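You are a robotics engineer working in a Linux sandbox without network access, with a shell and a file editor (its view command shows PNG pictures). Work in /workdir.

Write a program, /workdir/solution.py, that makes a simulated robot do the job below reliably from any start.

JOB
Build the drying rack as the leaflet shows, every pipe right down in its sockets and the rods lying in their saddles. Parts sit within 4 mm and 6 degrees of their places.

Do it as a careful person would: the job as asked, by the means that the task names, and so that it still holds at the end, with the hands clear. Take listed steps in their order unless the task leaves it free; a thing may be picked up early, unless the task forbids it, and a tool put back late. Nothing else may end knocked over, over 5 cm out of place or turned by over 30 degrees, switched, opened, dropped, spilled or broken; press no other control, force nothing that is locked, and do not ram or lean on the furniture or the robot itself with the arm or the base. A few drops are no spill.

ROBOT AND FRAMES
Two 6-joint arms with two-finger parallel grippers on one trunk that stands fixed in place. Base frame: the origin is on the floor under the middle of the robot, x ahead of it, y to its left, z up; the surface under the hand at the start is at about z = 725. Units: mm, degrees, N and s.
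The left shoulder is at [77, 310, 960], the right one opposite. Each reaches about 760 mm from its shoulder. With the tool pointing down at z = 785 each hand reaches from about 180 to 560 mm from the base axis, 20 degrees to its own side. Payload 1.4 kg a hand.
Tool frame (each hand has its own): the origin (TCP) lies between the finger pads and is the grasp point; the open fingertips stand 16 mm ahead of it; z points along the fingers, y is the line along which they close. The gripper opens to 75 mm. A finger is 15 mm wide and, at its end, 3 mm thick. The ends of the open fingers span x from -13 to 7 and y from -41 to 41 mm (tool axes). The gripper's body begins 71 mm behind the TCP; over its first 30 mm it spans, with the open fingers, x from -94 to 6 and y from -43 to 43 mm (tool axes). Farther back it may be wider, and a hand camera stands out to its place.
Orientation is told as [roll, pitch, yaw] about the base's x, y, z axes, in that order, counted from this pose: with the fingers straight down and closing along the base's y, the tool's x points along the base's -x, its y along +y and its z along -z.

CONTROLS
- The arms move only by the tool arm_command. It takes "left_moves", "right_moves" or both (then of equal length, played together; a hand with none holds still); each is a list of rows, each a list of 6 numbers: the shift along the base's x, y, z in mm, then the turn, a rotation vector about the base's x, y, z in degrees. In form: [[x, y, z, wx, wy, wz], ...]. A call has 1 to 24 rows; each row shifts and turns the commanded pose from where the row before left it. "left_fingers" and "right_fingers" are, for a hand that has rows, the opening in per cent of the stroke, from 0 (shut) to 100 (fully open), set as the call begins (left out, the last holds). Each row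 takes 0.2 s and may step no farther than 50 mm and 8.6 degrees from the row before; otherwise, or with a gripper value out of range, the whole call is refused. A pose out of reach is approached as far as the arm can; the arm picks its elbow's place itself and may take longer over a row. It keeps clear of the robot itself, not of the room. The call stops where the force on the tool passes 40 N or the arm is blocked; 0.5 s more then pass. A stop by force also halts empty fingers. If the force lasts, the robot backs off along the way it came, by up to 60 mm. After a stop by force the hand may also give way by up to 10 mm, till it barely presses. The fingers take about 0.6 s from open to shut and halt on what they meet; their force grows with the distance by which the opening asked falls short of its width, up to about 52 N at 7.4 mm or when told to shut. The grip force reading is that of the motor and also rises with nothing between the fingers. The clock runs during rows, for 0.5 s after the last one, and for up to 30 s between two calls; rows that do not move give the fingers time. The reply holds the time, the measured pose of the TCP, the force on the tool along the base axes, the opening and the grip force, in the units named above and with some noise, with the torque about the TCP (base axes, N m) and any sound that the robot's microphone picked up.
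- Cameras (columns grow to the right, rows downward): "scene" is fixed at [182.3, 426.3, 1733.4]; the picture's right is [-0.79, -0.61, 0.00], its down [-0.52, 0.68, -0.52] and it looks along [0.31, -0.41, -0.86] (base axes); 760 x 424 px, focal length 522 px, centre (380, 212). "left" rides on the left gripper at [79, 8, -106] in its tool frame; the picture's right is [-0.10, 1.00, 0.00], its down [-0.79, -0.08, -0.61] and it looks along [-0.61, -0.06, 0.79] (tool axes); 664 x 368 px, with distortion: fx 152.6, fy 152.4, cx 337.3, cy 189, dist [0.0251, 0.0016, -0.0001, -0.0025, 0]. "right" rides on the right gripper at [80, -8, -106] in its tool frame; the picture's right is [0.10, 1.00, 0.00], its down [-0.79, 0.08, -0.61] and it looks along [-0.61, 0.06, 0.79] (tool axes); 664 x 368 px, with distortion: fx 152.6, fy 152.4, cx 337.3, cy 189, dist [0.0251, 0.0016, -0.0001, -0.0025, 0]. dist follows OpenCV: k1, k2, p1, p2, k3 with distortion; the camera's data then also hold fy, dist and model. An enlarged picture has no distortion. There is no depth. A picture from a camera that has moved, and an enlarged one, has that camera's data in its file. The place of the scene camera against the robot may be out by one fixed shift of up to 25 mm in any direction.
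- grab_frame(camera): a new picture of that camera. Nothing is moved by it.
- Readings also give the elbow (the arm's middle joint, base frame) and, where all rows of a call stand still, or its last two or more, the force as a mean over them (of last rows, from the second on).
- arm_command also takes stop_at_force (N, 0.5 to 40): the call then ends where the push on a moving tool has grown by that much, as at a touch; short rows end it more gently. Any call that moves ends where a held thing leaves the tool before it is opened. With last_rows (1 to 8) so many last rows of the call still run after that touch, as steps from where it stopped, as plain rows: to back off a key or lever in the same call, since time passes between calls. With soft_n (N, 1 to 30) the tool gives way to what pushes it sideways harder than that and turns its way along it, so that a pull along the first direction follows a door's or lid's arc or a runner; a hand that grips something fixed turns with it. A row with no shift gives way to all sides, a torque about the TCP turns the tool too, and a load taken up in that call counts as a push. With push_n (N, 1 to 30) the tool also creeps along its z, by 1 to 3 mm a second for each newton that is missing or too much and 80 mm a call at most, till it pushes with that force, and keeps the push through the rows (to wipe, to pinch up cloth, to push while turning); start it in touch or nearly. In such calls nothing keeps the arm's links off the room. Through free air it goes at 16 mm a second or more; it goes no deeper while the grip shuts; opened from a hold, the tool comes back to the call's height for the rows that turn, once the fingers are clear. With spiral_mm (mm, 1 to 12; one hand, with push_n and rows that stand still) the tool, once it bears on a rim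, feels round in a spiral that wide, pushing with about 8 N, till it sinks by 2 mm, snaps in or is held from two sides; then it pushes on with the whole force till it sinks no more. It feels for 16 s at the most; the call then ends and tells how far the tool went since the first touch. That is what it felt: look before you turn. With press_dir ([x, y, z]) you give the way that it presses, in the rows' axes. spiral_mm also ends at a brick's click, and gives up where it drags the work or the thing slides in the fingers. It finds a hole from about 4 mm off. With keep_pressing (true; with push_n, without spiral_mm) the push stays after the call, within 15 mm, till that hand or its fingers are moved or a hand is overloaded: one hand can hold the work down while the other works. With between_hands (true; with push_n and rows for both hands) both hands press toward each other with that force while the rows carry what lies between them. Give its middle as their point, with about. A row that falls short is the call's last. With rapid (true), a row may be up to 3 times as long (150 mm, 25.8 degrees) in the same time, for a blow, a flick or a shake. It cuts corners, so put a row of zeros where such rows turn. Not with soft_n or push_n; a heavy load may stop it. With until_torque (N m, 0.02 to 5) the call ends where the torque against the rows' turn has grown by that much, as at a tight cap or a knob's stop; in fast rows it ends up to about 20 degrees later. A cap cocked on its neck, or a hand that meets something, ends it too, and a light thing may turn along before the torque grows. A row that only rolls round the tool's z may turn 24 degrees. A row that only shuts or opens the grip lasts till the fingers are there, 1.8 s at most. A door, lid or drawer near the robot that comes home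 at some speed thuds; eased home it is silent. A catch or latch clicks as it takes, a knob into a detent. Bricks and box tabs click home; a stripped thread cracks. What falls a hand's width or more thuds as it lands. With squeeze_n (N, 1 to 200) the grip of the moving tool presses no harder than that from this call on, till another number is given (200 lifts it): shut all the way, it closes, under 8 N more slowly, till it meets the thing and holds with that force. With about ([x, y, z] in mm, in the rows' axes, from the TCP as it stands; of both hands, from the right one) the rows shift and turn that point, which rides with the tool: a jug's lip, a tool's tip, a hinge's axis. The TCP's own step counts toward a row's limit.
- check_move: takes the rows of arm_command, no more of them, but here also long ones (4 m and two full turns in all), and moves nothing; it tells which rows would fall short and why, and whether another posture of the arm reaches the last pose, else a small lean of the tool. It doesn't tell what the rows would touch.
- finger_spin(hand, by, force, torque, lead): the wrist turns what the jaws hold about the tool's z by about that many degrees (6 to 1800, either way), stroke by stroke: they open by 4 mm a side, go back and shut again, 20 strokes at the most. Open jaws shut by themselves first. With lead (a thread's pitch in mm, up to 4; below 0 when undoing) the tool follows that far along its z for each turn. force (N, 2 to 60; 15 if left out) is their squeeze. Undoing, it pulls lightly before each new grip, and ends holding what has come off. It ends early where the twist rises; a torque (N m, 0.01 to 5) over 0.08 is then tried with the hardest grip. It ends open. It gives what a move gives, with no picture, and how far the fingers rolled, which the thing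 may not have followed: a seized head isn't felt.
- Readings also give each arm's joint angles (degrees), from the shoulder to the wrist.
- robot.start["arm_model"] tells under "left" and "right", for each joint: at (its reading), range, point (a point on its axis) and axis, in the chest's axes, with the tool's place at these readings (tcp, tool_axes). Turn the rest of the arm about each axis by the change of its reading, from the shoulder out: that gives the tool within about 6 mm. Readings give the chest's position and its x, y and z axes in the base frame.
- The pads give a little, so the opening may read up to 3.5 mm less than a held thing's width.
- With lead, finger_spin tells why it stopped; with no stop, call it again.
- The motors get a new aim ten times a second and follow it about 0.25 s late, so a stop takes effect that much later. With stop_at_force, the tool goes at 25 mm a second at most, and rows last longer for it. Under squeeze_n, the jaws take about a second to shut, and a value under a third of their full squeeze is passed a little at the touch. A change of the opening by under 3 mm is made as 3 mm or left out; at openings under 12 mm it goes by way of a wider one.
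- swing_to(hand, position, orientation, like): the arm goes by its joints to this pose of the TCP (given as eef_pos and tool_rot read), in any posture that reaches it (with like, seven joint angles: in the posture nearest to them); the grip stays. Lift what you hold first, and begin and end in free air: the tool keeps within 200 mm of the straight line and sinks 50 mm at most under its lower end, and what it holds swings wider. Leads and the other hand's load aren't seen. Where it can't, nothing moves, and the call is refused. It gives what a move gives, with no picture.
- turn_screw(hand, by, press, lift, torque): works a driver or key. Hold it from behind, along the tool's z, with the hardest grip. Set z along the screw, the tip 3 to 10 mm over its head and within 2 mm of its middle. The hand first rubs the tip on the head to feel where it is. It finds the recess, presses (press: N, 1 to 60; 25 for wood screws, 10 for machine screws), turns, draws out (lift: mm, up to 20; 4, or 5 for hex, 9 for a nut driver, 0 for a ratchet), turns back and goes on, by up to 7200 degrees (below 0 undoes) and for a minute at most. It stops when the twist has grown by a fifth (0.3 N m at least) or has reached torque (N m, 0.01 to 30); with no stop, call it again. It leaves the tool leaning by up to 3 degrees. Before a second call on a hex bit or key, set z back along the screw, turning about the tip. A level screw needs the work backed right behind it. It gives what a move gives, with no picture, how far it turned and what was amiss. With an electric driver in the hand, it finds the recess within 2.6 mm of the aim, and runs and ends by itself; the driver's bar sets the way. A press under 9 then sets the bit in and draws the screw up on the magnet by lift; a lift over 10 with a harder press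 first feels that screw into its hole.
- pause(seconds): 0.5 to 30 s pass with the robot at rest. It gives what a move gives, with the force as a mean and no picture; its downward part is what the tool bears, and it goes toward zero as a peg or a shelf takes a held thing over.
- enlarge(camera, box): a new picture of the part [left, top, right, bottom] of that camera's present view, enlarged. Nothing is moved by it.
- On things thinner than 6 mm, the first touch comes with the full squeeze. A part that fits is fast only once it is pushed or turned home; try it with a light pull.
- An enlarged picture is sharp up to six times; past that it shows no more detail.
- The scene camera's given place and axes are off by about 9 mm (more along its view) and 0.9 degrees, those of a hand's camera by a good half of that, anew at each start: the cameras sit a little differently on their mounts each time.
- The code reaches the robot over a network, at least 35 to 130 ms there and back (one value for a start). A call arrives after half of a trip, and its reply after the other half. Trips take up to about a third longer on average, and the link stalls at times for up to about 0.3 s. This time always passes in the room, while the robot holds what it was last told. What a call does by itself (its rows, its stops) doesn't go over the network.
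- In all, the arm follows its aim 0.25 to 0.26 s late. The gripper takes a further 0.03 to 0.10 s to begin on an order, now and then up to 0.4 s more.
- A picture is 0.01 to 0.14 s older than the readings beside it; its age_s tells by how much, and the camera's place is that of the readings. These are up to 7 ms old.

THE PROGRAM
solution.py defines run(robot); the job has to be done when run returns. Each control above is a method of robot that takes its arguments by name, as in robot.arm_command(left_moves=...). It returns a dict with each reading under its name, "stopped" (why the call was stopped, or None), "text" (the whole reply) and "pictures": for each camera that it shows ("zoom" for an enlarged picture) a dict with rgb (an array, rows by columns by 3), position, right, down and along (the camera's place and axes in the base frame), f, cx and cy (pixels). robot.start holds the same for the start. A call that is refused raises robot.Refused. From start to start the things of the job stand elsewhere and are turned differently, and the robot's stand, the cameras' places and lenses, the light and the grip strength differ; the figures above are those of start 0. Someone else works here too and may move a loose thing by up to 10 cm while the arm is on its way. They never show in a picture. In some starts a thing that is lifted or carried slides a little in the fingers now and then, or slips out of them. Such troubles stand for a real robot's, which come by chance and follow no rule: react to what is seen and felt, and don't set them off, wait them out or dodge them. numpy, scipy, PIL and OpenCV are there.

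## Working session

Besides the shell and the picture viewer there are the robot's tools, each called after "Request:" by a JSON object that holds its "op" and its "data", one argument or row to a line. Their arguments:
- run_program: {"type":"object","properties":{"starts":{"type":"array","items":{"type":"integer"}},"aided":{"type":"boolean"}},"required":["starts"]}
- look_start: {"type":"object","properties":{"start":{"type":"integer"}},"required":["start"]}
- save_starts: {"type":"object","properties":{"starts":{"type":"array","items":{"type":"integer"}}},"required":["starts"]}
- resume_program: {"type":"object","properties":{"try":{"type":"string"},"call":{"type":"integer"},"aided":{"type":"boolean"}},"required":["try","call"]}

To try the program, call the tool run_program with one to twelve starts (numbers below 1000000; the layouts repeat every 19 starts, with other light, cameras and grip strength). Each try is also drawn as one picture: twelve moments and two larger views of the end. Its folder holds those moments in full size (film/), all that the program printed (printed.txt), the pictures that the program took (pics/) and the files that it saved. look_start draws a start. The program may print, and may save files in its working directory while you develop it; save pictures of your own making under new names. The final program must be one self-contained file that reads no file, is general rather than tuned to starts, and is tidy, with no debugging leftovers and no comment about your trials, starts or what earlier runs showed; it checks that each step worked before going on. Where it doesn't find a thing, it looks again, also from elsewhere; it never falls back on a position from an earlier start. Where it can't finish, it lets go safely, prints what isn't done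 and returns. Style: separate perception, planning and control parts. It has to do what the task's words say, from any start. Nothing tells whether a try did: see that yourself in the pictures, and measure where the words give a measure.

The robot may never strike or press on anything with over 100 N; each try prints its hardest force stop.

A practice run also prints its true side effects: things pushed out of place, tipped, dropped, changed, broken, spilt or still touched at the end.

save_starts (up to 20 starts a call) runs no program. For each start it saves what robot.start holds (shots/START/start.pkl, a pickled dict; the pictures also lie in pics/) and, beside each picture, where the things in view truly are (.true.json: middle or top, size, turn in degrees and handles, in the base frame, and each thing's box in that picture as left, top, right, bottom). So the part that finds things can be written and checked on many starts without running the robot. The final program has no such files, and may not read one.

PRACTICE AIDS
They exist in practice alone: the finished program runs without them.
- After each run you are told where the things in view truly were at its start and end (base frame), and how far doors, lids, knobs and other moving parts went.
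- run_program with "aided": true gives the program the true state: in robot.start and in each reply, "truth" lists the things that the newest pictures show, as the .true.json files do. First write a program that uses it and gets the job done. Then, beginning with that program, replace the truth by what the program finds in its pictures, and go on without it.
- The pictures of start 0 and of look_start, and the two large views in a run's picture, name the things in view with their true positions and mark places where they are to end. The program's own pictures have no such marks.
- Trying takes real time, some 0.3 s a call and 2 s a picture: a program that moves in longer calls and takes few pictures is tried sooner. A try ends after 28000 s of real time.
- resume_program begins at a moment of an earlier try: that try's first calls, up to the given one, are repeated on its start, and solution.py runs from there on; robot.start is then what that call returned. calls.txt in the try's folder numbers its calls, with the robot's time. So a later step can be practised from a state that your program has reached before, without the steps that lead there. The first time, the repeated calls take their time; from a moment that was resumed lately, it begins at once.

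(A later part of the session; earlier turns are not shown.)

```bash
cd /workdir; cat src/f_world.py src/j_control.py
```

```text
# ======================================================================================
# Perception 2: one Kalman filter over the arms' errors, the cameras' mounts and all poses.
# ======================================================================================

def lever_matrix(r):
    """Takes the nudge of a frame to that of a frame fixed to it at the offset r."""
    A = np.eye(6)
    A[:3, 3:] = [[0, r[2], -r[1]], [-r[2], 0, r[0]], [r[1], -r[0], 0]]
    return A


def both(R):
    return np.kron(np.eye(2), R)


class Body:
    """Something whose pose is known, with an uncertainty, in its parent's frame."""

    def __init__(self, world, shape, T, root, parent=None, kind=None):
        self.world, self.shape, self.T, self.parent, self.kind = world, shape, T, parent, kind
        self.cells, self.seen_from, self.holder = world.add(self, root @ root.T), set(), None

    def pose(self):
        return self.parent.pose() @ self.T if self.parent else self.T

    def jacobian(self):
        H = np.zeros((6, len(self.world.cov)))
        if self.parent:
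            above = self.parent.pose()
            H = lever_matrix(above[:3, :3] @ self.T[:3, 3]) @ self.parent.jacobian()
        H[:, self.cells] = both(above[:3, :3]) if self.parent else np.eye(6)
        return H

    def correct(self, x):
        self.T = nudged(self.T, x)


class Hand:
    """The true pose of a tool: the joint readings plus fixed offsets, a fixed shift that leaves the TCP nearly
    right straight ahead of the shoulder, and a rest that changes with the posture."""

    OFFSETS = np.array([0.4, 0.5, 0.4, 2.7, 1.8, 3.0]) * DEG
    REST = spread(1.2, 0.33)

    def __init__(self, world, start, side):
        self.world, self.side, self.kin, self.parent = world, side, Kinematics(start, side), None
        self.offsets, self.shift, self.rest, self.width = np.zeros(6), np.zeros(3), np.zeros(6), STROKE
        self.q = self.kin.solve(read_pose(start, side))
        ahead = self.kin.solve(pose((450, self.kin.points[0, 1], TABLE + 40), TOOL_DOWN))
        root = np.diag(np.r_[self.OFFSETS, 2, 2, 2.5, np.diag(self.REST)])
        root[6:9, :6] = -self.kin.jacobian(ahead)[:3] * self.OFFSETS
        self.cells = world.add(self, root @ root.T)
        self.read_mount = inv(read_pose(start, side)) @ camera_pose(start["pictures"][side])
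        self.camera = Body(world, None, self.read_mount, both(self.read_mount[:3, :3]) @ spread((3.3, 3.3, 9), 0.38), self)
        self.fingers = Body(world, None, np.eye(4), spread(0.1, 0.1), self)

    def pose(self, q=None):
        return nudged(shifted(self.kin.tool((self.q if q is None else q) + self.offsets), self.shift), self.rest)

    def joint_points(self, q=None):
        return self.kin.chain((self.q if q is None else q) + self.offsets)[2] + self.shift

    def joints_for(self, T):
        """The readings at which the tool truly has the pose T."""
        return self.kin.solve(shifted(nudged(T, -self.rest), -self.shift)) - self.offsets

    def joints_for_many(self, T):
        """Roughly the same for an array of poses, and by how many mm the arm could still stretch."""
        q, stretch = self.kin.solve_many(pose(-self.shift) @ T)
        return q - self.offsets, stretch

    def jacobian(self):
        H = np.zeros((6, len(self.world.cov)))
        H[:, self.cells] = np.hstack([self.kin.jacobian(self.q + self.offsets), np.eye(6)[:, :3], np.eye(6)])
        return H

    def correct(self, x):
        self.offsets, self.shift, self.rest = self.offsets + x[:6], self.shift + x[6:9], self.rest + x[9:]

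    def moved_to(self, read):
        q = self.kin.solve(read)
        keep, cells, cov = np.exp(-np.linalg.norm(q - self.q) / 0.8), self.cells[9:], self.world.cov
        self.q, self.rest = q, self.rest * keep
        cov[cells] *= keep
        cov[:, cells] *= keep
        cov[np.ix_(cells, cells)] += (1 - keep ** 2) * self.REST ** 2


class World:
    """All that is known: the hands, the cameras, and the things on the table."""

    def __init__(self, start):
        self.nodes, self.cov, self.things, self.spare, self.holders = [], np.zeros((0, 0)), [], [], []
        self.base = self.block = None
        self.steps, self.table_points, self.bad_poses = rack_steps(), [], []
        self.hands = {side: Hand(self, start, side) for side in ("left", "right")}
        self.cameras = {side: hand.camera for side, hand in self.hands.items()}
        self.cameras["scene"] = Body(self, None, camera_pose(start["pictures"]["scene"]), spread(15, 0.8))
        self.right_end, self.back_end = min(-455, start["right_eef_pos"][1] - 60), 0

    def read(self, reply):
        for side, hand in self.hands.items():
            hand.moved_to(read_pose(reply, side))
            hand.width = reply[side + "_width"]

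    def new(self, shape, T, root, parent=None, kind=None):
        body = self.spare.pop() if self.spare else Body(self, shape, T, root)
        body.shape, body.kind, body.seen_from, body.holder = shape, kind, set(), None
        self.put(body, parent, T, root)
        self.things.append(body)
        return body

    def forget(self, body):
        self.things.remove(body)
        self.spare.append(body)
        self.unseat(body)

    def places(self):
        return list(itertools.chain(*self.steps))

    def present_step(self):
        """The first of the leaflet's steps that has an empty place."""
        return next((step for step in self.steps if not all(place.part for place in step)), None)

    def seat(self, part, place, T):
        """A part has been left in its place, with the pose T in the room."""
        self.put(part, self.base, inv(self.base.pose()) @ T, spread((0.8, 0.8, 2), 0.8))
        place.part = part

    def unseat(self, part):
        for place in self.places():
            if place.part is part:
                place.part = None

    def loose(self, kind=None):
        """The parts that are neither held nor built in."""
        return [b for b in self.things if b.kind and b.parent is None and kind in (None, b.kind)]

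    def held(self, hand):
        return next((b for b in self.things if b.parent is hand), None)

    def lacking(self, views):
        """The kinds of which the kit has more parts than have been seen from so many sides."""
        return [kind for kind, count in KIT.items()
                if sum(b.kind is kind and len(b.seen_from) >= views for b in self.things) < count]

    def doubt(self, body):
        """How body may have moved unseen in its parent's frame: slid in the jaws, rocked in its socket, or been pushed."""
        if isinstance(body.parent, Hand):
            axis = body.T[:3, 2]
            turns = np.array([np.r_[0, 0, 0, EY * 6 * DEG], np.r_[0, 0, 0, axis * (not body.kind.spins) * 6 * DEG]]).T
            slides = np.array([np.r_[axis * 7, 0, 0, 0], np.r_[cross(axis, EY) * 2.5, 0, 0, 0]]).T
            return np.hstack([slides, about(turns, -body.T[:3, 3])])
        return spread((2.5, 2.5, 6), 2.5) if body.parent else spread((9, 9, 0), (0, 0, 5))

    def fixtures(self):
        """The shapes and poses of what stands still. There is room beside and behind whatever lies on the table."""
        for body in self.things:
            if body.parent is None and len(body.seen_from) > 1:
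                corners = apply(body.pose(), body.shape.corners)
                self.right_end = min(self.right_end, corners[:, 1].min() - 58)
                self.back_end = max(self.back_end, corners[:, 0].max() + 25)
        return self.holders + [(b.holder, b.pose()) for b in self.things if b.holder] + [
            (TRUNK, np.eye(4)), (WALL, pose(EY * self.right_end)), (BACK, pose(EX * max(self.back_end, 560)))]

    def mark_table(self):
        """Notes that the table reaches at least as far as what lies on it."""
        for body in self.things:
            if body.parent is None and len(body.seen_from) > 1:
                corners = apply(body.pose(), body.shape.corners * 0.8)[:, :2]
                self.table_points += [(x, y, TABLE + z) for x, y in corners for z in (-99, 99)]

    def overlapped(self, kind, T):
        """Whether a part at T would lie inside something that is known."""
        P = apply(T, 0.85 * kind.balls[:, :3])
        return any((b.shape.distance(apply(inv(b.pose()), P)) < 0.4 * kind.balls[:, 3]).any() for b in self.things)

    def add(self, node, cov):
        n = len(self.cov)
        self.cov = np.pad(self.cov, (0, len(cov)))
        self.cov[n:, n:] = cov
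        self.nodes.append(node)
        return np.arange(n, len(self.cov))

    @staticmethod
    def relative(frame, body):
        """The pose of body in frame (None is the room), and the Jacobian of its nudges."""
        if frame is None:
            return body.pose(), body.jacobian()
        F, B = frame.pose(), body.pose()
        return inv(F) @ B, both(F[:3, :3].T) @ (body.jacobian() - lever_matrix(B[:3, 3] - F[:3, 3]) @ frame.jacobian())

    def prior(self, frame, body):
        T, H = self.relative(frame, body)
        return T, H @ self.cov @ H.T

    def observe(self, frame, body, T, info, pull=0):
        """Takes in that body was found at T in frame, with this information matrix and left-over gradient."""
        x = np.zeros(len(self.cov))
        for _ in range(3):
            guess, H = self.relative(frame, body)
            PH = self.cov @ H.T
            gain = PH @ np.linalg.inv(np.eye(6) + info @ H @ PH)
            step = gain @ (info @ (difference(T, guess) + H @ x) + pull) - x
            for node in self.nodes:
                node.correct(step[node.cells])
            x += step
        self.cov = self.cov - gain @ info @ PH.T
        self.cov = (self.cov + self.cov.T) / 2

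    def attach(self, body, parent):
        """From now on body moves with parent."""
        T, H = self.relative(parent, body)
        rows = H @ self.cov
        rows[:, body.cells] = rows @ H.T
        self.cov[body.cells], self.cov[:, body.cells] = rows, rows.T
        body.T, body.parent = T, parent
        self.unseat(body)

    def loosen(self, body, root):
        self.cov[np.ix_(body.cells, body.cells)] += root @ root.T

    def put(self, body, parent, T, root):
        """Forgets what was known of body and sets it at T in parent."""
        self.cov[body.cells], self.cov[:, body.cells] = 0, 0
        body.T, body.parent = T, parent
        self.loosen(body, root)

    def take_hold(self, hand, part):
        """The jaws have shut on a part and squared it up between them."""
        T = inv(hand.pose()) @ part.pose()
        point = T[:3, 3] - T[:3, 2] * (T[:3, 3] @ T[:3, 2])
        axis = unit(T[:3, 2] * (1, 0, 1))
        R = rot(turn_between(T[:3, 2], axis))
        T = pose(point * (1, 0, 1) + R @ (T[:3, 3] - point), R @ T[:3, :3])
        turns = [np.r_[0, 0, 0, EY * 2 * DEG], np.r_[0, 0, 0, cross(EY, axis) * 0.4 * DEG]]
        turns += [np.r_[0, 0, 0, axis * 3 * DEG]] * (not part.kind.spins)
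        if part.holder:
            self.holders.append((part.holder, part.pose()))
        self.put(part, hand, T, np.hstack([spread((1.2, 0.25, 1.2), 0), about(np.array(turns).T, point - T[:3, 3])]))
        self.unseat(part)
        part.holder = None


# ======================================================================================
# Control: moves one arm by joint targets, making up for the joints' friction and softness.
# ======================================================================================

class Stopped(Exception):
    """The robot cut a move short."""


class Arm:
    STIFFNESS = np.array([80, 80, 80, 10, 10, 10]) * 1000.0       # N mm per radian
    FRICTION = np.array([0.35, 1.3, 1.0, 0.85, 0.6, 0.6]) * DEG   # how far an aim must lead its joint to move it
    GRAIN = np.array([0.1, 0.14, 0.25, 0.04, 0.03, 0.06]) * DEG   # scatter of a joint's smallest steps
    KICK = np.array([0.92, 1.7, 1.4, 1.15, 1.35, 1.3])            # the least pulse that moves a joint, over its friction
    KICK_GAIN = np.array([0.5, 0.3, 0.8, 0.7, 1.3, 0.8])

    def __init__(self, robot, hand):
        self.robot, self.hand, self.side, self.kin = robot, hand, hand.side, hand.kin
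        self.aim, self.friction, self.kick = hand.q.copy(), self.FRICTION, np.tile(self.KICK, (2, 1))
        self.reply = robot.start

    def take(self, reply):
        self.reply = reply
        self.hand.world.read(reply)

    def send(self, aims, opening=None, **options):
        """Plays joint aims, one a row; steps that are too long are split."""
        rows = []
        for aim in np.clip(aims, *(self.kin.limits + (DEG, -DEG)).T):
            step = difference(self.kin.tool(aim), self.kin.tool(self.aim))
            n = int(max(np.linalg.norm(step[:3]) / 44, np.linalg.norm(step[3:]) / (7.8 * DEG))) + 1
            for q in np.linspace(self.aim, aim, n + 1)[1:]:
                step, self.aim = difference(self.kin.tool(q), self.kin.tool(self.aim)), q
                rows.append([float(v) for v in np.r_[step[:3], step[3:] / DEG]])
        if opening is not None:
            options[self.side + "_fingers"] = float(np.clip(100 * opening / STROKE, 0, 100))
        for i in range(0, len(rows), 24):
            try:
                reply = self.robot.arm_command(**{self.side + "_moves": rows[i:i + 24]}, **options)
                self.take(reply)
            except self.robot.Refused as refusal:
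                reply = {"stopped": f"refused: {refusal}"}
            if reply["stopped"]:
                self.aim = self.hand.q.copy()
                raise Stopped(reply["stopped"])

    def follow(self, path, hold=1, **options):
        """Goes through joint readings, one a row."""
        steps = np.diff([self.hand.q] + list(path), axis=0)
        aims = list(path + self.friction * np.sign(steps) * (np.abs(steps) > 0.03 * DEG))
        self.send(aims + aims[-1:] * hold, **options)

    def travel(self, corners, speed=170.0, **options):
        """Goes through corners in joint space, easing off and on, and learns from where the joints come to rest."""
        fine = np.array([corners[0]] + between(corners, self.hand, 2.0))
        rows = int(len(fine) * 2.0 / (speed * 0.2) * 1.25) + 2
        t = np.linspace(0, 1, rows + 1)[1:]
        t = t - 0.6 * np.sin(2 * np.pi * t) / (2 * np.pi)
        self.follow(fine[np.rint(t * (len(fine) - 1)).astype(int)], hold=2, **options)
        lag = self.aim - self.hand.q
        self.aim = self.hand.q + np.where(np.abs(lag) < 1.7 * self.friction, lag, 1.2 * np.sign(lag) * self.friction)

    def line(self, T, speed=100.0):
        """Joint readings along the straight way to the tool pose T."""
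        start = self.hand.pose()
        d = difference(T, start)
        n = int(max(np.linalg.norm(d[:3]), np.linalg.norm(d[3:]) * 250) / (speed * 0.2)) + 1
        return np.array([self.hand.joints_for(blend(start, T, (i + 1) / n)) for i in range(n)])

    def feel(self):
        """Sways the joints a little to and fro, to learn their friction and their sag in this posture."""
        signs, q = np.array([1, 1, -1, 1, 1, 1]), self.hand.q.copy()
        swing = signs * (self.friction + np.array([0.35, 0.7, 0.9, 0.7, 0.7, 0.7]) * DEG)
        lags = []
        for shares in ((0.5, 1, 1, 0, -0.6, -0.85, -1, -1), (0, 0.6, 0.85, 1, 1)):
            self.send([q + share * swing for share in shares])
            lags.append(self.aim - self.hand.q)
        self.friction = np.clip(signs * (lags[1] - lags[0]) / 2, 0.6 * self.FRICTION, 1.7 * self.FRICTION)
        self.aim = self.aim - np.mean(lags, 0)
        self.kick = np.tile(self.KICK, (2, 1))

    def trim(self, T, weights, tries=12):
        """Brings the tool so close to T that its nudge from there, times weights, is shorter than 1; returns that length.

        Joints stick and then jump, so each try moves only those that are worth it, by a short pulse.
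        """
        for left in range(tries, -1, -1):
            miss = weights @ difference(T, self.hand.pose())
            if np.linalg.norm(miss) < 1 or not left:
                return np.linalg.norm(miss)
            self.pulse(self.cheapest_step(weights @ self.kin.jacobian(self.hand.q + self.hand.offsets), miss))

    def cheapest_step(self, J, miss):
        """The joint step that is expected to leave the least of the miss, given how coarsely each joint steps."""
        effect, best = (J * J).sum(0), (np.inf, None)
        for used in itertools.product((0, 1), repeat=6):
            A = J * used
            step = np.linalg.solve(A.T @ A + np.diag(0.06 * effect + 1e-6), A.T @ miss)
            left = ((miss - A @ step) ** 2).sum() + effect @ (0.06 * step ** 2 + used * self.GRAIN ** 2)
            if any(used) and left < best[0]:
                best = left, step
        return np.clip(best[1], -DEG, DEG)

    def pulse(self, step):
        """Moves joints by small steps: the aim leaps past their friction and falls back to where they are to rest."""
        rest, up = self.hand.q + step, (step > 0).astype(int)
        leap = rest + np.sign(step) * self.kick[up, range(6)] * self.friction + step * self.KICK_GAIN
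        early = np.r_[leap[0], rest[1:]]
        self.send([early] * (2 if step[0] else 1) + [leap, rest, rest])
        short = rest - self.hand.q
        change = np.clip(0.35 * np.sign(step) * short, -0.07 * DEG, 0.07 * DEG) * (1 + self.KICK_GAIN) / self.friction
        self.kick[up, range(6)] += change
        self.kick = np.clip(self.kick, 0.75 * self.KICK, 1.4 * self.KICK)
        self.aim = self.aim - np.where((step == 0) & (np.abs(short) > 0.2 * DEG), 0.6 * short, 0)

    def dip(self, angle):
        """Lowers or raises the tool by the shoulder joint alone, which makes its way exactly known."""
        aims = np.tile(self.hand.q, (5, 1))
        aims[:, 1] += np.sign(angle) * self.friction[1] + angle * np.array([0.3, 0.65, 1, 1, 1])
        self.send(aims)

    def grip(self, opening, rows=4, **options):
        self.send([self.aim] * rows, opening, **options)

    def relax(self):
        self.send([(self.aim + self.hand.q) / 2, self.hand.q])

    def press(self, force, point, wiggle=()):
        """Presses down with a force through a point of the room, while the aims make the excursions in wiggle."""
        q, lever = self.hand.q, point - self.hand.pose()[:3, 3]
        torque = self.kin.jacobian(q + self.hand.offsets).T @ np.r_[-EZ, cross(EZ, lever)] * force
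        aim = q + torque / self.STIFFNESS + np.sign(torque) * self.friction * (0, 1, 0, 0, 0, 0)
        self.send([(self.aim + aim) / 2, aim, *[aim + excursion for excursion in wiggle], aim])

    def shiver(self):
        """A wiggle that shakes the joints free of their friction."""
        return [(-1) ** k * self.friction * (0.9, 1.05, -1.05, 2, 2, 2) for k in range(10)]

    def rock(self, point, angle):
        """A wiggle that leans the tool round and round about a point."""
        T = pose(-point) @ self.hand.pose()
        leans = [rot(EZ * k * np.pi / 4) @ EX * angle * min(k + 1, 4, 16 - k) / 4 for k in range(16)]
        return [self.hand.joints_for(pose(point, rot(lean)) @ T) - self.hand.q for lean in leans]
```

```bash
cd /workdir; cat src/i_plan.py
```

```text
# ======================================================================================
# Planning: grips, views and ways that the arms reach and that keep clear of everything.
# ======================================================================================

def placed_balls(T, balls):
    """The balls as they lie for each of the poses T."""
    P = balls[:, :3] @ np.swapaxes(T[..., :3, :3], -1, -2) + T[..., None, :3, 3]
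    return np.concatenate([P, np.broadcast_to(balls[:, 3:], P.shape[:-1] + (2,))], -1)


def slid(T, directions, distances):
    """For each of the poses T, that pose shifted along its direction by each of the distances."""
    out = np.repeat(T[:, None], len(distances), 1)
    out[..., :3, 3] += np.reshape(directions, (-1, 1, 3)) * np.array(distances)[:, None]
    return out


def way_out(T):
    """The most upward direction in which open jaws at T can leave what is between them."""
    return unit(EZ - T[..., :3, 1] * T[..., 2:3, 1] - 0.05 * T[..., :3, 2])


def open_width(kind):
    return 2 * kind.radius + 14


class Room:
    """The obstacles for one hand as they are now, without some things."""

    def __init__(self, world, side, skip=(), floor=TABLE, other_arm=True):
        self.hand, self.floor, self.bad_poses = world.hands[side], floor, world.bad_poses
        other = world.hands["left" if side == "right" else "right"]
        solids = [(b.shape, b.pose()) for b in world.things if b not in skip and b.parent is not self.hand]
        solids += [(gripper_shape(STROKE, True), other.pose()), (arm_shape(other.joint_points()), np.eye(4))] * other_arm
        self.solids = [(shape, inv(T)) for shape, T in solids + world.fixtures()]

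    def plus(self, shape, T):
        room = copy.copy(self)
        room.solids = self.solids + [(shape, inv(T))]
        return room

    def crowding(self, balls):
        """For each ball: 0 if it has the room it wants, 1 if it touches something, more if it goes in."""
        flat = balls.reshape(-1, 5)
        centres, reach, gap = flat[:, :3], flat[:, 3] + flat[:, 4], flat[:, 2] - self.floor
        columns = np.ascontiguousarray(centres.T)
        for shape, back in self.solids:
            corners = apply(inv(back), shape.corners)
            near = np.flatnonzero(columns[2] - reach < corners[:, 2].max())
            for k in (0, 1):
                near = near[(columns[k, near] + reach[near] > corners[:, k].min())
                            & (columns[k, near] - reach[near] < corners[:, k].max())]
            if len(near):
                gap[near] = np.minimum(gap[near], shape.distance(apply(back, centres[near])))
        return np.maximum((reach - gap) / flat[:, 4], 0).reshape(balls.shape[:-1])

    def along(self, path, in_hand):
        """The worst crowding of the arm, and of the balls in its tool frame, at each of these joint readings."""
        balls = []
        for q in path:
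            joints = self.hand.joint_points(q)
            links = np.vstack([np.linspace(joints[2], joints[3], 6)[2:], joints[4]])
            balls.append(np.vstack([placed_balls(self.hand.pose(q), in_hand), np.c_[links, np.tile((40, 20), (5, 1))]]))
        return self.crowding(np.array(balls)).max(1)


def strain(hand, T, spare=6):
    """A cost for each of the tool poses T that grows toward the arm's limits, and is infinite within spare degrees."""
    q, stretch = hand.joints_for_many(T)
    free = np.minimum(q - hand.kin.limits[:, 0], hand.kin.limits[:, 1] - q) / DEG - (0, 0, 22, 0, 10, 0)
    cost = (np.clip(1 - free / (20, 15, 35, 15, 40, 25), 0, None) ** 2).sum(-1) * 3
    return np.where((free.min(-1) > spare) & (stretch > 1), cost, np.inf)


@functools.cache
def grips_of(kind):
    """Poses of the tool in the part's frame at which nothing but the pads touches the part, and their costs."""
    rows = list(itertools.product(kind.spots, range(0, 360, 10), [0] if kind.spins else range(0, 360, 10), (1, 8)))
    grips = np.array([pose((0, 0, spot), rot(EZ * spin * DEG) @ rot(EY * tilt * DEG)) @ pose((3, 0, -depth))
                      for spot, tilt, spin, depth in rows])
    spot, _, _, depth = np.array(rows).T
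    costs = 0.06 * depth + (np.maximum(20 - (kind.half - spot), 0) / 8 if kind in (LONG, SHORT) else spot / 30)
    balls = gripper_balls(2 * kind.radius, "left")
    fine = np.array([(kind.shape.distance(P[:, :3]) - balls[:, 3] > np.where(balls[:, 2] > -60, -0.2, 8)).all()
                     for P in placed_balls(grips, balls)])
    return grips[fine], costs[fine]


class Station:
    """The ways in which one hand can hold a part at one pose, with a cost for each grip and twin.

    Where the grip is given, there is less choice, and so less room is asked for.
    """

    def __init__(self, room, kind, T, grip=None):
        self.bare, self.room, self.kind = room, room.plus(kind.shape, T), kind
        grips, self.grip_costs = grips_of(kind) if grip is None else (grip[None], np.zeros(1))
        self.spare, self.tightest = (6, 0.8) if grip is None else (0, 1.15)
        self.tools = T @ kind.twins[None] @ grips[:, None]
        lean = np.arccos(np.clip(-self.tools[..., 2, 2], -1, 1))
        self.costs = strain(room.hand, self.tools, self.spare) + (lean / (50 * DEG)) ** 2 + 2 * self.tools[..., 2, 1] ** 2
        for bad in room.bad_poses:
            self.costs += 2 * np.exp(-(((self.tools - bad) / (0.5, 0.5, 0.5, 50)) ** 2).sum((-1, -2)))
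        self.checked = np.isinf(self.costs)

    def check(self, grips, twins):
        """Adds the cost of crowding on the way in and out, and on the way up with the part."""
        T, hand = self.tools[grips, twins], self.room.hand
        ways, lifted = slid(T, way_out(T), (0, 12, 28, 50)), slid(T, EZ, (15, 35))
        crowding = np.where(np.isinf(strain(hand, np.array([ways[:, -1], lifted[:, -1]]), self.spare).sum(0)), np.inf, 0)
        wide, shut = [gripper_balls(width, hand.side) for width in (open_width(self.kind), 2 * self.kind.radius)]
        for room, poses, balls in ((self.room, ways[:, :1], wide), (self.room, ways[:, 1:], wide), (self.bare, lifted, shut)):
            left = crowding < self.tightest
            if left.any():
                crowding[left] = np.maximum(crowding[left], room.crowding(placed_balls(poses[left], balls)).max((1, 2)))
        self.costs[grips, twins] += np.where(crowding < self.tightest, 5 * crowding ** 2, np.inf)
        self.checked[grips, twins] = True


def best_grip(stations, limit=np.inf):
    """The cheapest grip that serves at all stations: its cost and the tool's pose at each; or None."""
    own = stations[0].grip_costs
    while True:
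        least = np.array([s.costs.min(1) for s in stations])
        total = own + least.sum(0)
        grip = total.argmin()
        if total[grip] >= limit:
            return None
        twins = [s.costs[grip].argmin() for s in stations]
        if all(s.checked[grip, twin] for s, twin in zip(stations, twins)):
            return total[grip], [s.tools[grip, twin] for s, twin in zip(stations, twins)]
        for k, s in enumerate(stations):
            if not s.checked[grip, twins[k]]:
                others = own + np.delete(least, k, 0).sum(0)
                totals = np.where(s.checked, np.inf, s.costs + others[:, None]).ravel()
                batch = np.argsort(totals)[:80]
                s.check(*np.unravel_index(batch[np.isfinite(totals[batch])], s.costs.shape))


Move = collections.namedtuple("Move", "cost side part grip place")


def cheapest_move(world, sources, place):
    """The best way to a place for one of the sources, each a part, its pose and an extra cost."""
    best = Move(np.inf, None, None, None, place)
    for (part, T, extra), side in itertools.product(sources, world.hands):
        room = Room(world, side, [part, place.part], other_arm=False)
        start = Station(room, place.kind, T)
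        if np.isfinite(start.costs).any():
            found = best_grip([start, Station(room, place.kind, world.base.pose() @ place.T)], best.cost - extra)
            if found:
                best = Move(found[0] + extra, side, part, inv(T) @ found[1][0], place)
    return best


def next_move(world, step):
    """The next move in a step of the leaflet. The farthest place comes first, and so does a part that is in the way.

    A place that is awkward to reach with any grip taken at the table is served by way of another place of the step.
    """
    base, parts = world.base.pose(), world.loose(step[0].kind)
    over_base = [(np.abs(apply(inv(base), part.pose()[:3, 3])[:2]) < BASE.high[:2]).all() for part in parts]
    sources = [(part, part.pose(), -3.0 * over) for part, over in zip(parts, over_base)]
    shoulder = np.clip(np.mean([T[1, 3] for _, T, _ in sources] or [0]), -300, 300) * EY
    empty = [place for place in step if place.part is None]
    for place in sorted(empty, key=lambda place: -np.linalg.norm((base @ place.T)[:2, 3] - shoulder[:2])):
        best = cheapest_move(world, sources, place)
        for stage in step:
            if stage is not place and best.cost > 4.5:
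                first = cheapest_move(world, sources, stage)
                second = cheapest_move(world, [(stage.part, stage.part.pose() if stage.part else base @ stage.T, 0)], place)
                if first.cost + second.cost + 1.5 < best.cost:
                    best = (second if stage.part else first)._replace(cost=first.cost + second.cost + 1.5)
        if best.side:
            return best
    return None


def held_at(world, part, T):
    """The cost and the tool's pose with which a held part is best set at the pose T, or at a twin of it; or None."""
    found = best_grip([Station(Room(world, part.parent.side), part.kind, T, inv(part.T))])
    return found and (found[0], found[1][0])


def resting_place(world, part):
    """The tool's pose with which a held part is best laid down where the table is known to be and is free; or None."""
    room, table, options = Room(world, part.parent.side), Hull(world.table_points), []
    for x, y, rest in itertools.product(range(200, 700, 35), range(-600, 600, 35), part.kind.rests):
        if rest.bare and table.distance(np.array([(x, y, TABLE)]))[0] < 0:
            for yaw in np.arange(0, rest.period + 1e-6, 30 * DEG):
                T = flat_pose(x, y, TABLE, yaw) @ rest.T
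                balls = placed_balls(T, part.kind.balls)
                if table.distance(balls[:, :3] * (1, 1, 0) + EZ * TABLE).max() < 0:
                    options.append((np.linalg.norm(T[:3, 3] - room.hand.kin.points[0] - (330, 0, 0)), T, balls))
    room.floor, found = 0, []
    for _, T, balls in sorted(options, key=lambda option: option[0]):
        if len(found) < 12 and room.crowding(balls + (0, 0, 0, 0, 8)).max() == 0:
            found += filter(None, [held_at(world, part, T)])
    return min(found, key=lambda option: option[0])[1] if found else None


def views(room, point, distance, before=()):
    """Clear tool poses from which the hand's camera sees a point, best first; unlike the view directions before."""
    hand, sight = room.hand, np.array([-np.sin(14 * DEG), 0, np.cos(14 * DEG)])
    turns = np.array([rot(EZ * azimuth * DEG) @ rot(-EY * lean * DEG) @ TOOL_DOWN @ rot(EZ * roll * DEG)
                      for azimuth in range(-120, 121, 20) for lean in (0, 15, 30, 45, 60) for roll in (-40, 0, 40)])
    T = np.tile(np.eye(4), (len(turns), 1, 1))
    T[:, :3, :3], T[:, :3, 3] = turns, point - turns @ (sight * distance + hand.camera.T[:3, 3])
    costs = strain(hand, T) + (1 + turns[:, 2, 2]) * 2 + 0.3 * np.abs(hand.joints_for_many(T)[0] - hand.q).sum(1)
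    for direction in before:
        costs += 4 * np.exp(-((turns @ sight - direction) ** 2).sum(1) / 0.2)
    costs[room.crowding(placed_balls(T, gripper_balls(STROKE, hand.side) + (0, 0, 0, 0, 25))).max(1) > 0] = np.inf
    return [T[i] for i in np.argsort(costs) if np.isfinite(costs[i])]


def raised(hand, T, rise):
    """Joint readings for T raised that much, and drawn toward the shoulder if need be; or None."""
    inward = unit((hand.kin.points[0] - T[:3, 3]) * (1, 1, 0))
    for share in (0, 0.3, 0.6, 1.0):
        up = shifted(T, (EZ + inward * share) * rise)
        if np.isfinite(strain(hand, up)):
            return hand.joints_for(up)
    return None


def between(corners, hand, step):
    """Joint readings through the corners, about step mm of the tool's way apart."""
    path = []
    for a, b in zip(corners, corners[1:]):
        move = hand.kin.jacobian((a + b) / 2) @ (b - a)
        length = max(np.linalg.norm(move[:3]), 200 * np.linalg.norm(move[3:]), 150 * np.abs(b - a).max())
        path += list(np.linspace(a, b, int(length / step) + 2)[1:])
    return path


def worst_between(crowding):
    """The worst crowding on a way, but for the stretches that lead straight out of a tight start and into a tight end."""
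    for _ in range(2):
        while len(crowding) > 1 and crowding[1] < crowding[0] - 0.04:
            crowding = crowding[1:]
        crowding = crowding[::-1]
    return crowding.max()


def find_way(room, goal, balls):
    """Corners of a clear way in joint space from where the hand is to the tool pose goal; or None."""
    hand = room.hand
    start, ends = hand.pose(), [hand.q, hand.joints_for(goal)]
    wide = balls * (1, 1, 1, 1, 0) + (0, 0, 0, 0, 22)
    allowed = max(0.25, room.along(ends, balls).max() + 0.1)
    low, best = max(start[2, 3], goal[2, 3]), (0.9, None)
    for top in (None, low, low + 30, low + 60, low + 100, low + 150, low + 200):
        tops = [] if top is None else [raised(hand, T, top - T[2, 3]) for T in (start, goal)]
        if any(q is None for q in tops):
            continue
        middle = tops or ends
        across = worst_between(room.along(middle[:1] + between(middle, hand, 15), wide))
        upright = [q for pair in zip(ends, tops) for q in between(pair, hand, 15)]
        if across < best[0] and (not tops or room.along(upright, balls).max() <= allowed):
            best = across, ends[:1] + tops + ends[1:]
            if across < 0.1:
                break
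    return best[1]


def rest_pose(world, side, focus):
    """A clear pose for an idle hand: drawn in, far from the base, and out of the scene camera's sight of focus."""
    hand, room, eye = world.hands[side], Room(world, side, floor=TABLE + 200), world.cameras["scene"].pose()[:3, 3]
    outward, balls, options = 1 if side == "left" else -1, gripper_balls(STROKE, side), []
    for turn, reach, lean in itertools.product(range(0, 61, 10), (230, 290), (0, 15)):
        R = rot(EZ * outward * turn * DEG)
        T = pose(hand.kin.points[0] * (1, 1, 0) + R @ (reach, 0, 1030), R @ rot(-EY * lean * DEG) @ TOOL_DOWN)
        q = hand.joints_for(T)
        hidden = arm_shape(hand.joint_points(q)).hides(eye, focus, 20)
        hidden |= gripper_shape(STROKE, True).hides(apply(inv(T), eye), apply(inv(T), focus), 20)
        options.append((strain(hand, T) + 30 * room.along([q], balls + (0, 0, 0, 0, 15))[0] + 3 * hidden.mean() - turn / 40, T))
    return min(options, key=lambda option: option[0])[1]


class Joint:
    """A held part and the place where it is to go: their geometry as now known."""

    def __init__(self, world, part, place):
        self.base, self.hand, self.part, self.place = world.base, part.parent, part, place
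        self.carriers = [c.part for c in place.carriers if c]

    def mouths(self):
        """Where the sockets or saddles are, in the room."""
        frames = [c.part.pose() @ inv(c.home) if c else self.base.pose() for c in self.place.carriers]
        return np.array([apply(T, mouth) for T, mouth in zip(frames, self.place.mouths)])

    def seat(self):
        """The pose that the part is to have, given where its carriers are."""
        base, mouths = self.base.pose(), self.mouths()
        drawn = apply(base, self.place.mouths)
        R = rot(turn_between(drawn[1] - drawn[0], mouths[1] - mouths[0])) if len(mouths) > 1 else np.eye(3)
        return pose(mouths.mean(0), R) @ pose(-drawn.mean(0)) @ base @ self.place.home

    def tool(self, height):
        """The tool's pose with the part's feet at that height over the mouths."""
        return shifted(self.seat() @ inv(self.part.T), EZ * (height + self.place.depth))

    def gaps(self):
        """From each mouth to the foot that is to enter it."""
        return apply(self.part.pose() @ inv(self.place.home), self.place.mouths - EZ * self.place.depth) - self.mouths()

    def in_line(self):
        return np.linalg.norm(self.gaps()[:, :2], axis=1).max() < 8

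    def deeper_than(self, depth):
        """Whether every foot is that far down its mouth."""
        return self.in_line() and self.gaps()[:, 2].max() < -depth

    def sticking_point(self):
        """The point to press through: between the mouths, nearer to one whose foot lags behind."""
        shares = np.exp((self.gaps()[:, 2] - self.gaps()[:, 2].max()) / 5)
        return shares @ self.mouths() / shares.sum()

    def surroundings(self):
        around = np.array(list(itertools.product((-35, 35), (-35, 35), (-25, 25))))
        return np.vstack([*(self.mouths()[:, None] + around), apply(self.part.pose(), self.part.shape.corners)])

    def hover(self, height, aside):
        """The tool's pose from which the shoulder joint alone lowers the part into its mouths, the weights of
        a miss from there, and that joint's turn per mm down."""
        hand, mouths = self.hand, self.mouths()
        entry = shifted(self.tool(-0.5), self.base.pose()[:3, :2] @ aside)
        q = hand.joints_for(entry)
        shoulder = hand.kin.jacobian(q + hand.offsets)[:, 1]
        levers = [lever_matrix(m - entry[:3, 3]) for m in mouths]
        rise = np.mean(levers, 0)[2]
        rate = -1 / (rise @ shoulder)
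        landed = np.eye(6) + np.outer(shoulder, rise) * rate
        rows = [lever[:2] @ landed / (0.55 * len(mouths) ** 0.5) for lever in levers]
        rows += [landed[3:5] / (1.2 * DEG), [(levers[0] - levers[-1])[2] @ landed / 2.5, rise / (0.5 * height)]]
        q[1] -= rate * (height + 0.5)
        return hand.pose(q), np.vstack(rows), rate
```

```bash
cd /workdir; cat src/g_eyes.py; cat tmp/dev.py; cat tmp/t8.py; cat tmp/ed.py
```

```text
# ======================================================================================
# Perception 3: taking pictures and locating known things in them.
# ======================================================================================

class Eyes:
    def __init__(self, robot, world):
        self.robot, self.world, self.lenses = robot, world, robot.start["pictures"]

    def pixels(self, name, points):
        """Where points of the room lie in a camera's plain picture."""
        lens, V = self.lenses[name], apply(inv(self.world.cameras[name].pose()), points)
        xy = V[:, :2] / np.maximum(V[:, 2:], 0.3 * np.linalg.norm(V, axis=1, keepdims=True))
        k1, k2 = lens.get("dist", (0, 0))[:2]
        r2 = (xy * xy).sum(1, keepdims=True)
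        return lens["f"] * xy * (1 + k1 * r2 + k2 * r2 * r2) + (lens["cx"], lens["cy"])

    def take(self, name, points, margin=8.0):
        """An enlarged picture that holds these points."""
        size = np.array(self.lenses[name]["rgb"].shape[1::-1])
        uv = np.clip(self.pixels(name, points), 0, size)
        half = size * np.clip(((np.ptp(uv, axis=0) + 2 * margin) / size).max(), 1 / 6, 1 if name == "scene" else 0.75) / 2
        middle = np.clip((uv.min(0) + uv.max(0)) / 2, half, size - half)
        box = [int(round(v)) for v in np.r_[middle - half, middle + half]]
        picture = Picture(self.robot.enlarge(camera=name, box=box)["pictures"]["zoom"])
        picture.name = name
        if name in self.world.hands:
            hand = self.world.hands[name]
            hand.moved_to(picture.read @ inv(hand.read_mount))
        return picture

    def blockers(self, name, skip):
        """What may hide things from a camera, in its frame."""
        back = inv(self.world.cameras[name].pose())
        found = [(body.shape, back @ body.pose(), 1.2) for body in self.world.things if body not in skip]
        for side, hand in self.world.hands.items():
            own = side == name
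            if hand.fingers not in skip:
                found.append((gripper_shape(hand.width, not own), back @ hand.pose(), 1.2 if own else 5))
            if not own:
                found.append((arm_shape(hand.joint_points()), back, 10))
        return found

    def fit(self, picture, body, doubt=None):
        """Fits one body, starting from what is known of it; doubt adds to that uncertainty, in its parent's axes."""
        camera = self.world.cameras[picture.name]
        guess, cov = self.world.prior(camera, body)
        far = np.linalg.norm(guess[:3, 3])
        deep = np.r_[unit(guess[:3, 3]) * 0.003 * far, 0, 0, 0]
        noise = spread(0.12 + 0.00015 * far, 0.12) ** 2 + np.outer(deep, deep)
        if doubt is not None:
            doubt = both((guess @ inv(body.T))[:3, :3]) @ doubt
            cov = cov + doubt @ doubt.T
        fit = Fit(picture, body.shape, guess, root_of(cov + noise), self.blockers(picture.name, [body])).solve()
        soften = np.linalg.inv(np.eye(6) + fit.info @ noise)
        fit.info, fit.pull = soften @ fit.info, soften @ fit.pull
        return fit

    def accept(self, fit, body):
        camera = self.world.cameras[fit.picture.name]
        self.world.observe(camera, body, fit.T, fit.info, fit.pull)
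        body.seen_from.add((fit.picture.name, *np.rint(fit.picture.read[:3, 3] / 60)))

    def locate(self, picture, body, least=0.36):
        """Updates what is known of a body. True if it was seen, False if it is missing, None if it is hidden or far."""
        detail = picture.f / np.linalg.norm(self.world.relative(self.world.cameras[picture.name], body)[0][:3, 3])
        if detail < 0.45:
            return None
        fit = self.fit(picture, body)
        if fit.count >= 25 and not (fit.good(0.6) and fit.weakest > 0.45 and fit.z @ fit.z < 16):
            doubt = self.world.doubt(body)
            moved = self.fit(picture, body, doubt)
            if moved.good(least) and moved.count > 0.7 * fit.count and (
                    moved.score + moved.weakest + 0.004 * (fit.z @ fit.z - moved.z @ moved.z) > fit.score + fit.weakest + 0.12):
                self.world.loosen(body, doubt)
                fit = moved
        if fit.good(least):
            self.accept(fit, body)
            return True
        return False if detail > 0.58 and (fit.share > 0.6 or fit.count > 120) else None

    def look(self, name, bodies, points=None, margin=8.0):
        """Locates the bodies in one new picture of them, or of the points; tells for each what locate does."""
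        if points is None:
            points = np.vstack([apply(body.pose(), body.shape.corners) for body in bodies])
        picture = self.take(name, points, margin)
        return [self.locate(picture, body) for body in bodies]

    def shown(self, name, points):
        """The share of these points that a camera would see past the arms."""
        camera, lens = self.world.cameras[name].pose(), self.lenses[name]
        uv = self.pixels(name, points)
        clear = (uv > 0).all(1) & (uv < lens["rgb"].shape[1::-1]).all(1)
        for shape, T, margin in self.blockers(name, self.world.things):
            clear &= ~shape.hides(inv(T)[:3, 3], apply(inv(camera @ T), points), margin)
        return clear.mean()

    def see_fingers(self, side):
        """Finds how a hand's camera sits, from the outline of its fingers."""
        fingers = self.world.hands[side].fingers
        fingers.shape = finger_outline(fingers.parent.width)
        fit = self.fit(self.take(side, apply(fingers.pose(), fingers.shape.corners)), fingers)
        if fit.good(0.5):
            self.accept(fit, fingers)
        return fit.good(0.5)


# ======================================================================================
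# Perception 4: searching pictures for things whose places are not known.
# ======================================================================================

class Finder:
    def __init__(self, eyes):
        self.eyes, self.world = eyes, eyes.world

    def scan(self, name, points, kinds=(), thorough=False):
        """Checks all that is known in a new picture of the points, and searches it for the base and for these kinds."""
        world, picture = self.world, self.eyes.take(name, points)
        if world.base is None or self.eyes.locate(picture, world.base) is False:
            self.find_base(picture)
        if world.base is None:
            return
        if world.block and self.eyes.locate(picture, world.block) is False:
            world.forget(world.block)
            world.block = None
        self.review(picture, world.loose())
        if world.block is None and (LONG in kinds or SHORT in kinds):
            self.find_block(picture)
        if thorough:
            self.find_fallen_in(picture, kinds)
        self.find_parts(picture, [k for k in kinds if thorough or k not in (LONG, SHORT)], thorough)

    def review(self, picture, parts):
        """Locates these parts anew; forgets and returns those that should be plain to see and are not."""
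        gone = [part for part in parts if self.eyes.locate(picture, part, 0.33) is False]
        for part in gone:
            self.world.forget(part)
        return gone

    def trials(self, picture, shape, rest, count, area, kind=None, level=TABLE, slack=1.0):
        """Fits of a shape where it best matches a picture, in one rest; each with a pose in that rest and its spread."""
        world, camera = self.world, self.world.cameras[picture.name].pose()
        sweep, found = Sweep(picture, camera, level + rest.T[2, 3], 6 if kind else 8), []
        root = spread((7, 7, slack), (slack, slack, 3 * (rest.period > 0))) if kind else spread((12, 12, 0), (0, 0, 3))
        anywhere = np.hstack([root, spread((300, 300, 0), (0, 0, 30 * (rest.period > 0)))])
        for T in sweep.poses(shape, rest.T, rest.period, area, count):
            if not (kind and world.overlapped(kind, T)):
                found.append((self.trial(picture, shape, T, root), T, anywhere))
        return found

    def trial(self, picture, shape, T, root):
        body = self.world.new(shape, T, root)
        fit = self.eyes.fit(picture, body)
        self.world.forget(body)
        return fit

    def best_trial(self, picture, shape, period):
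        trials = self.trials(picture, shape, Rest(np.eye(4), period), 3, WORK_AREA)
        return max([t for t in trials if t[0].good(0.55) and t[0].share > 0.45], key=lambda t: t[0].score, default=None)

    def find_base(self, picture):
        world, base = self.world, self.world.base
        things, world.things = world.things, [b for b in world.things if not base or base not in (b, b.parent)]
        found, world.things = self.best_trial(picture, BASE, np.pi), things
        if found:
            fit, T, root = found
            if base is None:
                base = world.base = world.new(BASE, T, root)
            if T[:3, 0] @ base.T[:3, 0] < 0:
                T, fit.T = [X @ pose(R=rot(EZ * np.pi)) for X in (T, fit.T)]
            world.put(base, None, T, root)
            self.eyes.accept(fit, base)

    def find_block(self, picture):
        """Searches for the block with its pipes, and takes each pipe to be on its peg until a picture denies it."""
        world, found = self.world, self.best_trial(picture, FULL_BLOCK, 2 * np.pi)
        if found:
            fit, T, root = found
            block = world.new(BLOCK, T, root)
            self.eyes.accept(fit, block)
            pipes = [world.new(kind.shape, peg, spread((0.7, 0.7, 0.5), (0.7, 0.7, 0)), block, kind)
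                     for kind, peg in PEGS if not world.overlapped(kind, block.T @ peg)]
            for pipe in pipes:
                world.attach(pipe, None)
            gone = self.review(picture, pipes)
            if len(gone) < 2:
                world.block = block
            else:
                for body in {block, *pipes} - {*gone}:
                    world.forget(body)

    def find_fallen_in(self, picture, kinds):
        """Searches the present step's empty places for parts that have dropped into them."""
        world, root = self.world, spread((2, 2, 6), 2)
        for place in world.present_step() or []:
            T = world.base.pose() @ place.T
            known = [b for b in world.things if b.kind is place.kind and np.linalg.norm((b.pose() - T)[:3, 3]) < 25]
            if place.kind in kinds and not known:
                fit = self.trial(picture, place.kind.shape, T, root)
                if fit.good(0.5) and fit.share > 0.5 and fit.coloured_like(place.kind):
                    self.eyes.accept(fit, world.new(place.kind.shape, T, root, None, place.kind))

    def find_parts(self, picture, kinds, thorough):
        """Searches a picture for more parts of these kinds: as laid out, or if thorough in any rest."""
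        world, trials = self.world, []
        board = apply(world.base.pose(), BASE.corners)[:, :2]
        for kind in kinds:
            searches = [(kind.rests[0], TABLE, 1.0, WORK_AREA)]
            if thorough:
                searches += [(rest, TABLE, 5.0, WORK_AREA) for rest in kind.rests[1:]]
                searches += [(rest, TABLE + BOARD, 5.0, (board.min(0), board.max(0))) for rest in kind.rests[-2:]]
            for rest, level, slack, area in searches:
                count = 4 + len([b for b in world.things if b.kind is kind])
                trials += [(*t, kind, rest) for t in self.trials(picture, kind.shape, rest, count, area, kind, level, slack)]
        camera = world.cameras[picture.name].pose()
        for fit, T, root, kind, rest in sorted(trials, key=lambda t: -t[0].score - t[0].weakest):
            if fit.good(0.4) and fit.share > 0.6 and fit.coloured_like(kind) and not world.overlapped(kind, camera @ fit.T):
                part = world.new(kind.shape, T, root, None, kind)
                part.holder = rest.holder
                self.eyes.accept(fit, part)




# ---------------- development wrappers ----------------
import pickle, time as _time, traceback as _tb, builtins as _bi
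np.set_printoptions(precision=1,suppress=True,linewidth=250)
U6=np.r_[1,1,1,DEG,DEG,DEG]
_LOG=open('log.txt','w');_W=[None];_PICS=[];_N=[0];_CALL=[0,0.]
def log(*a): _bi.print(f'[{_CALL[0]} {_CALL[1]:.0f}s]',*a,file=_LOG,flush=True)
_NP=[0]
def print(*a):
    log('PRINT',*a);_NP[0]+=1
    if _NP[0]<4 or not str(a[0]).startswith('Trouble'): _bi.print(f'[{_CALL[0]}]',*a)
def _name(w,b): return b.kind.name+'#%d'%w.nodes.index(b) if b.kind else 'base' if b is w.base else 'fingers' if isinstance(b.parent,Hand) else 'block' if b is w.block else 'trial'
def _flush():
    while _PICS:
        p=_PICS.pop(); cv2.imwrite(f'v{p.n:03d}.jpg',p.im[...,::-1],[cv2.IMWRITE_JPEG_QUALITY,80])
def _wrap(cls,name,before=None,after=None):
    f=getattr(cls,name)
    def g(self,*a,**k):
        if before: before(self,*a,**k)
        r=f(self,*a,**k)
        if after: after(r,self,*a,**k)
        return r
    setattr(cls,name,g)
def _taken(p,self,*a,**k): _flush();_N[0]+=1;p.n=_N[0];p.im=p.rgb.copy();_PICS.append(p)
_wrap(Eyes,'take',None,_taken)
def _fitted(f,self,picture,body,doubt=None):
    nm=_name(self.world,body)
    if nm=='trial' or f.count==0: return
    C=self.world.cameras[picture.name].pose(); d=both(C[:3,:3])@difference(f.T,f.guess)/U6
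    log(f'   v{picture.n} {picture.name[0]} f{picture.f:.0f} {nm}{"?" if doubt is not None else ""} s{f.score:.2f} w{f.weakest:.2f} n{f.count} sh{f.share:.2f} z{np.linalg.norm(f.z):.1f} d{d}')
    if doubt is None:
        for u in picture.project(f.samples(f.guess,spacing=12)[0]+f.guess[:3,3]): cv2.circle(picture.im,(int(u[0]*8),int(u[1]*8)),5,(255,255,0),-1,cv2.LINE_AA,3)
_wrap(Eyes,'fit',None,_fitted)
def _acc(self,f,body):
    for u in f.picture.project(f.samples(f.T,spacing=7)[0]+f.T[:3,3]): cv2.circle(f.picture.im,(int(u[0]*8),int(u[1]*8)),5,(255,0,255),-1,cv2.LINE_AA,3)
    if not body.seen_from: log(f'   v{f.picture.n} NEW',_name(self.world,body),f's{f.score:.2f} w{f.weakest:.2f}',(self.world.cameras[f.picture.name].pose()@f.T)[:3,3])
_wrap(Eyes,'accept',_acc)
_wrap(World,'forget',lambda w,b:log('   FORGET',_name(w,b),b.pose()[:3,3]) if b.kind or b.seen_from else None)
_wrap(Worker,'survey',lambda s,*a:log('SURVEY',a),lambda r,s,*a:log('SURVEYED',[(_name(s.world,b),len(b.seen_from),*b.pose()[:3,3].round().astype(int).tolist()) for b in s.world.things],'ends',s.world.right_end,s.world.back_end))
_lean=lambda T:round(np.degrees(np.arccos(-T[2,2])))
_wrap(Worker,'pick',lambda s,arm,part,T:log('PICK',arm.side,_name(s.world,part),part.pose()[:3,3],'lean',_lean(part.pose()@T),'grip',inv(T)[:3,3],'seated' if part.parent else ''),lambda r,s,arm,part,T:log('  picked w',arm.hand.width,part.T[:3,3]))
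_wrap(Worker,'insert',lambda s,arm,place,T:log('INSERT',arm.side,place.kind.name,place.T[:3,3],(s.world.base.pose()@place.T)[:3,3]))
_wrap(Worker,'lower',lambda s,arm,j,rate:log('  LOWER lean',_lean(arm.hand.pose()),j.gaps().ravel(),j.part.T[:3,3]),lambda r,s,arm,j,rate:log('  ->',r,j.gaps().ravel(),arm.reply[arm.side+'_force']))
_wrap(Arm,'trim',lambda s,T,W,*a:setattr(s,'_m',(np.linalg.norm(W@difference(T,s.hand.pose())),_CALL[0])),lambda r,s,T,W,*a:log(f'  trim {s._m[0]:.1f} -> {np.linalg.norm(W@difference(T,s.hand.pose())):.1f} in',_CALL[0]-s._m[1]))
_wrap(Arm,'pulse',lambda s,step:setattr(s,'_q',s.hand.q.copy()),lambda r,s,step:log('      pulse',np.array2string(step/DEG,precision=2),np.array2string((s.hand.q-s._q)/DEG,precision=2),s.hand.pose()[:3,3],s.reply[s.side+'_force']))
_MOT=[]
_wrap(Arm,'take',None,lambda r,s,reply:_MOT.append(np.r_[_CALL[0],s.side=='left',s.aim,s.hand.q,reply[s.side+'_force'],reply[s.side+'_torque'],reply.get(s.side+'_mean force',[np.nan]*3)]))
_wrap(Arm,'dip',None,lambda r,s,a:log('  dipped',s.hand.pose()[:3,3],s.reply[s.side+'_force']))
_wrap(Job,'recover',lambda s,t:log('RECOVER',repr(t),''.join(_tb.format_tb(t.__traceback__)[-4:]).replace('\n',' ')[-500:]))
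class _Robot:
    def __init__(self,r): self._r=r;self.start=r.start;self.Refused=r.Refused
    def __getattr__(self,n):
        def f(**k):
            r=getattr(self._r,n)(**k);_CALL[0]+=1;_CALL[1]=r.get('time_s',_CALL[1])
            for l in r['text'].split('\n'):
                if l and n=='arm_command' and not l.startswith(('time_s','left_','right_','chest','left joints allow','right joints allow')): log('TEXT',l[:200])
            if r.get('stopped'): log('STOPPED',r['text'][:400].replace('\n',' '))
            elif 'sound' in r['text'] or 'hear' in r['text']: log('SOUND',[l for l in r['text'].split('\n') if 'sound' in l or 'hear' in l])
            return r
        return f

def _known():
    g={k:v for k,v in globals().items() if isinstance(v,(type,Kind,Shape)) and not k.startswith('_') and getattr(v,'__module__',__name__)==__name__}
    for k in ('LONG','SHORT','TEE','ELBOW','ROD'):
        g[k+'.shape']=globals()[k].shape
    g['cradle']=ROD.rests[0].holder;g['robot']=_W[0];g['way_out']=way_out
    return g
class _P(pickle.Pickler):
    def persistent_id(self,o):
        if isinstance(o,np.ndarray) and o.dtype==np.uint8 and o.ndim==3: return 'rgb %d %d'%o.shape[:2]
        return self.ids.get(id(o))
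class _U(pickle.Unpickler):
    def persistent_load(self,k): return np.zeros((*map(int,k.split()[1:]),3),np.uint8) if k.startswith('rgb ') else _known()[k]
_JOB=[None]
def _save(*a,**k):
    with open(f's{_CALL[0]}.pkl','wb') as f:
        p=_P(f);p.ids={id(v):k for k,v in _known().items()};p.dump((_JOB[0],_CALL,_N))
def _load(path):
    job,c,n=_U(open(path,'rb')).load();_CALL[:]=c;_N[:]=n;_JOB[0]=job
    return job
_wrap(Job,'__init__',lambda s,r:_JOB.__setitem__(0,s))
_wrap(Job,'fetch',_save);_wrap(Job,'fit',_save)
_wrap(Arm,'press',None,lambda r,s,F,p,w=():log('  pressed',F,len(w),s.hand.pose()[:3,3],s.reply[s.side+'_force']))
_wrap(Arm,'feel',lambda s:setattr(s,'_a',s.aim-s.hand.q),lambda r,s:log('  felt',np.array2string(s.friction/DEG,precision=2)))
_wrap(Job,'seen_seated',None,lambda r,s,n,pl:log('  SEATED',n,r,*[(difference(p.part.T,p.home)/U6)[:5] for p in pl[-2:]]))
_wrap(Worker,'set_down',lambda s,a:log('SETDOWN'))
_run=run
def run(robot):
    _W[0]=_Robot(robot)
    try:
        if 'RESUME' in globals(): globals().get('experiment',lambda j:j.run())(_load('/workdir/runs/'+RESUME))
        else: _run(_W[0])
    except Exception:
        log(_tb.format_exc());_bi.print(_tb.format_exc()[-150:])
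    finally:
        np.save('mot.npy',np.array(_MOT));_flush();log('END cpu',round(_time.process_time()))
from lib import *
for n in map(int,sys.argv[1:]):
    st=pickle.load(open(f'/workdir/shots/{n}/start.pkl','rb'));w=World(st);fill_world(w,load_truth(n));w.mark_table()
    for s,h in w.hands.items(): h.q=np.array([50 if s=='left' else -50,10,90,60,90,0])*DEG*(-1,1,1,1,1,1)
    out=f'{n}:';t=time.time();last=None
    while w.present_step():
        st=w.present_step();m=next_move(w,st)
        if st is not last: out+=' |';last=st
        if m is None: out+=' NONE';break
        out+=f' {"*" if m.part.parent else ""}{m.side[0]}{m.cost:.1f}'
        h=w.hands[m.side];q=h.q;h.q=h.joints_for(m.part.pose()@m.grip);w.take_hold(h,m.part);h.q=q
        f=held_at(w,m.part,w.base.pose()@m.place.T)
        if not f: out+='!'
        if n%5==0 and m.place is st[0]:
            t1=time.time();r=resting_place(w,m.part);out+=f'[{r[:2,3].round() if r is not None else None} {time.time()-t1:.0f}s]'
        w.seat(m.part,m.place,w.base.pose()@m.place.T)
    print(out,'%.0fs'%(time.time()-t),flush=True)
import os; os.chdir('/workdir')
def sub(f,a,b):
    s=open(f).read(); assert s.count(a)==1,(f,s.count(a),a); open(f,'w').write(s.replace(a,b))
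def cut(f,a,b,new):
    s=open(f).read(); i=s.index(a); j=s.index(b,i); open(f,'w').write(s[:i]+new+s[j:])
```

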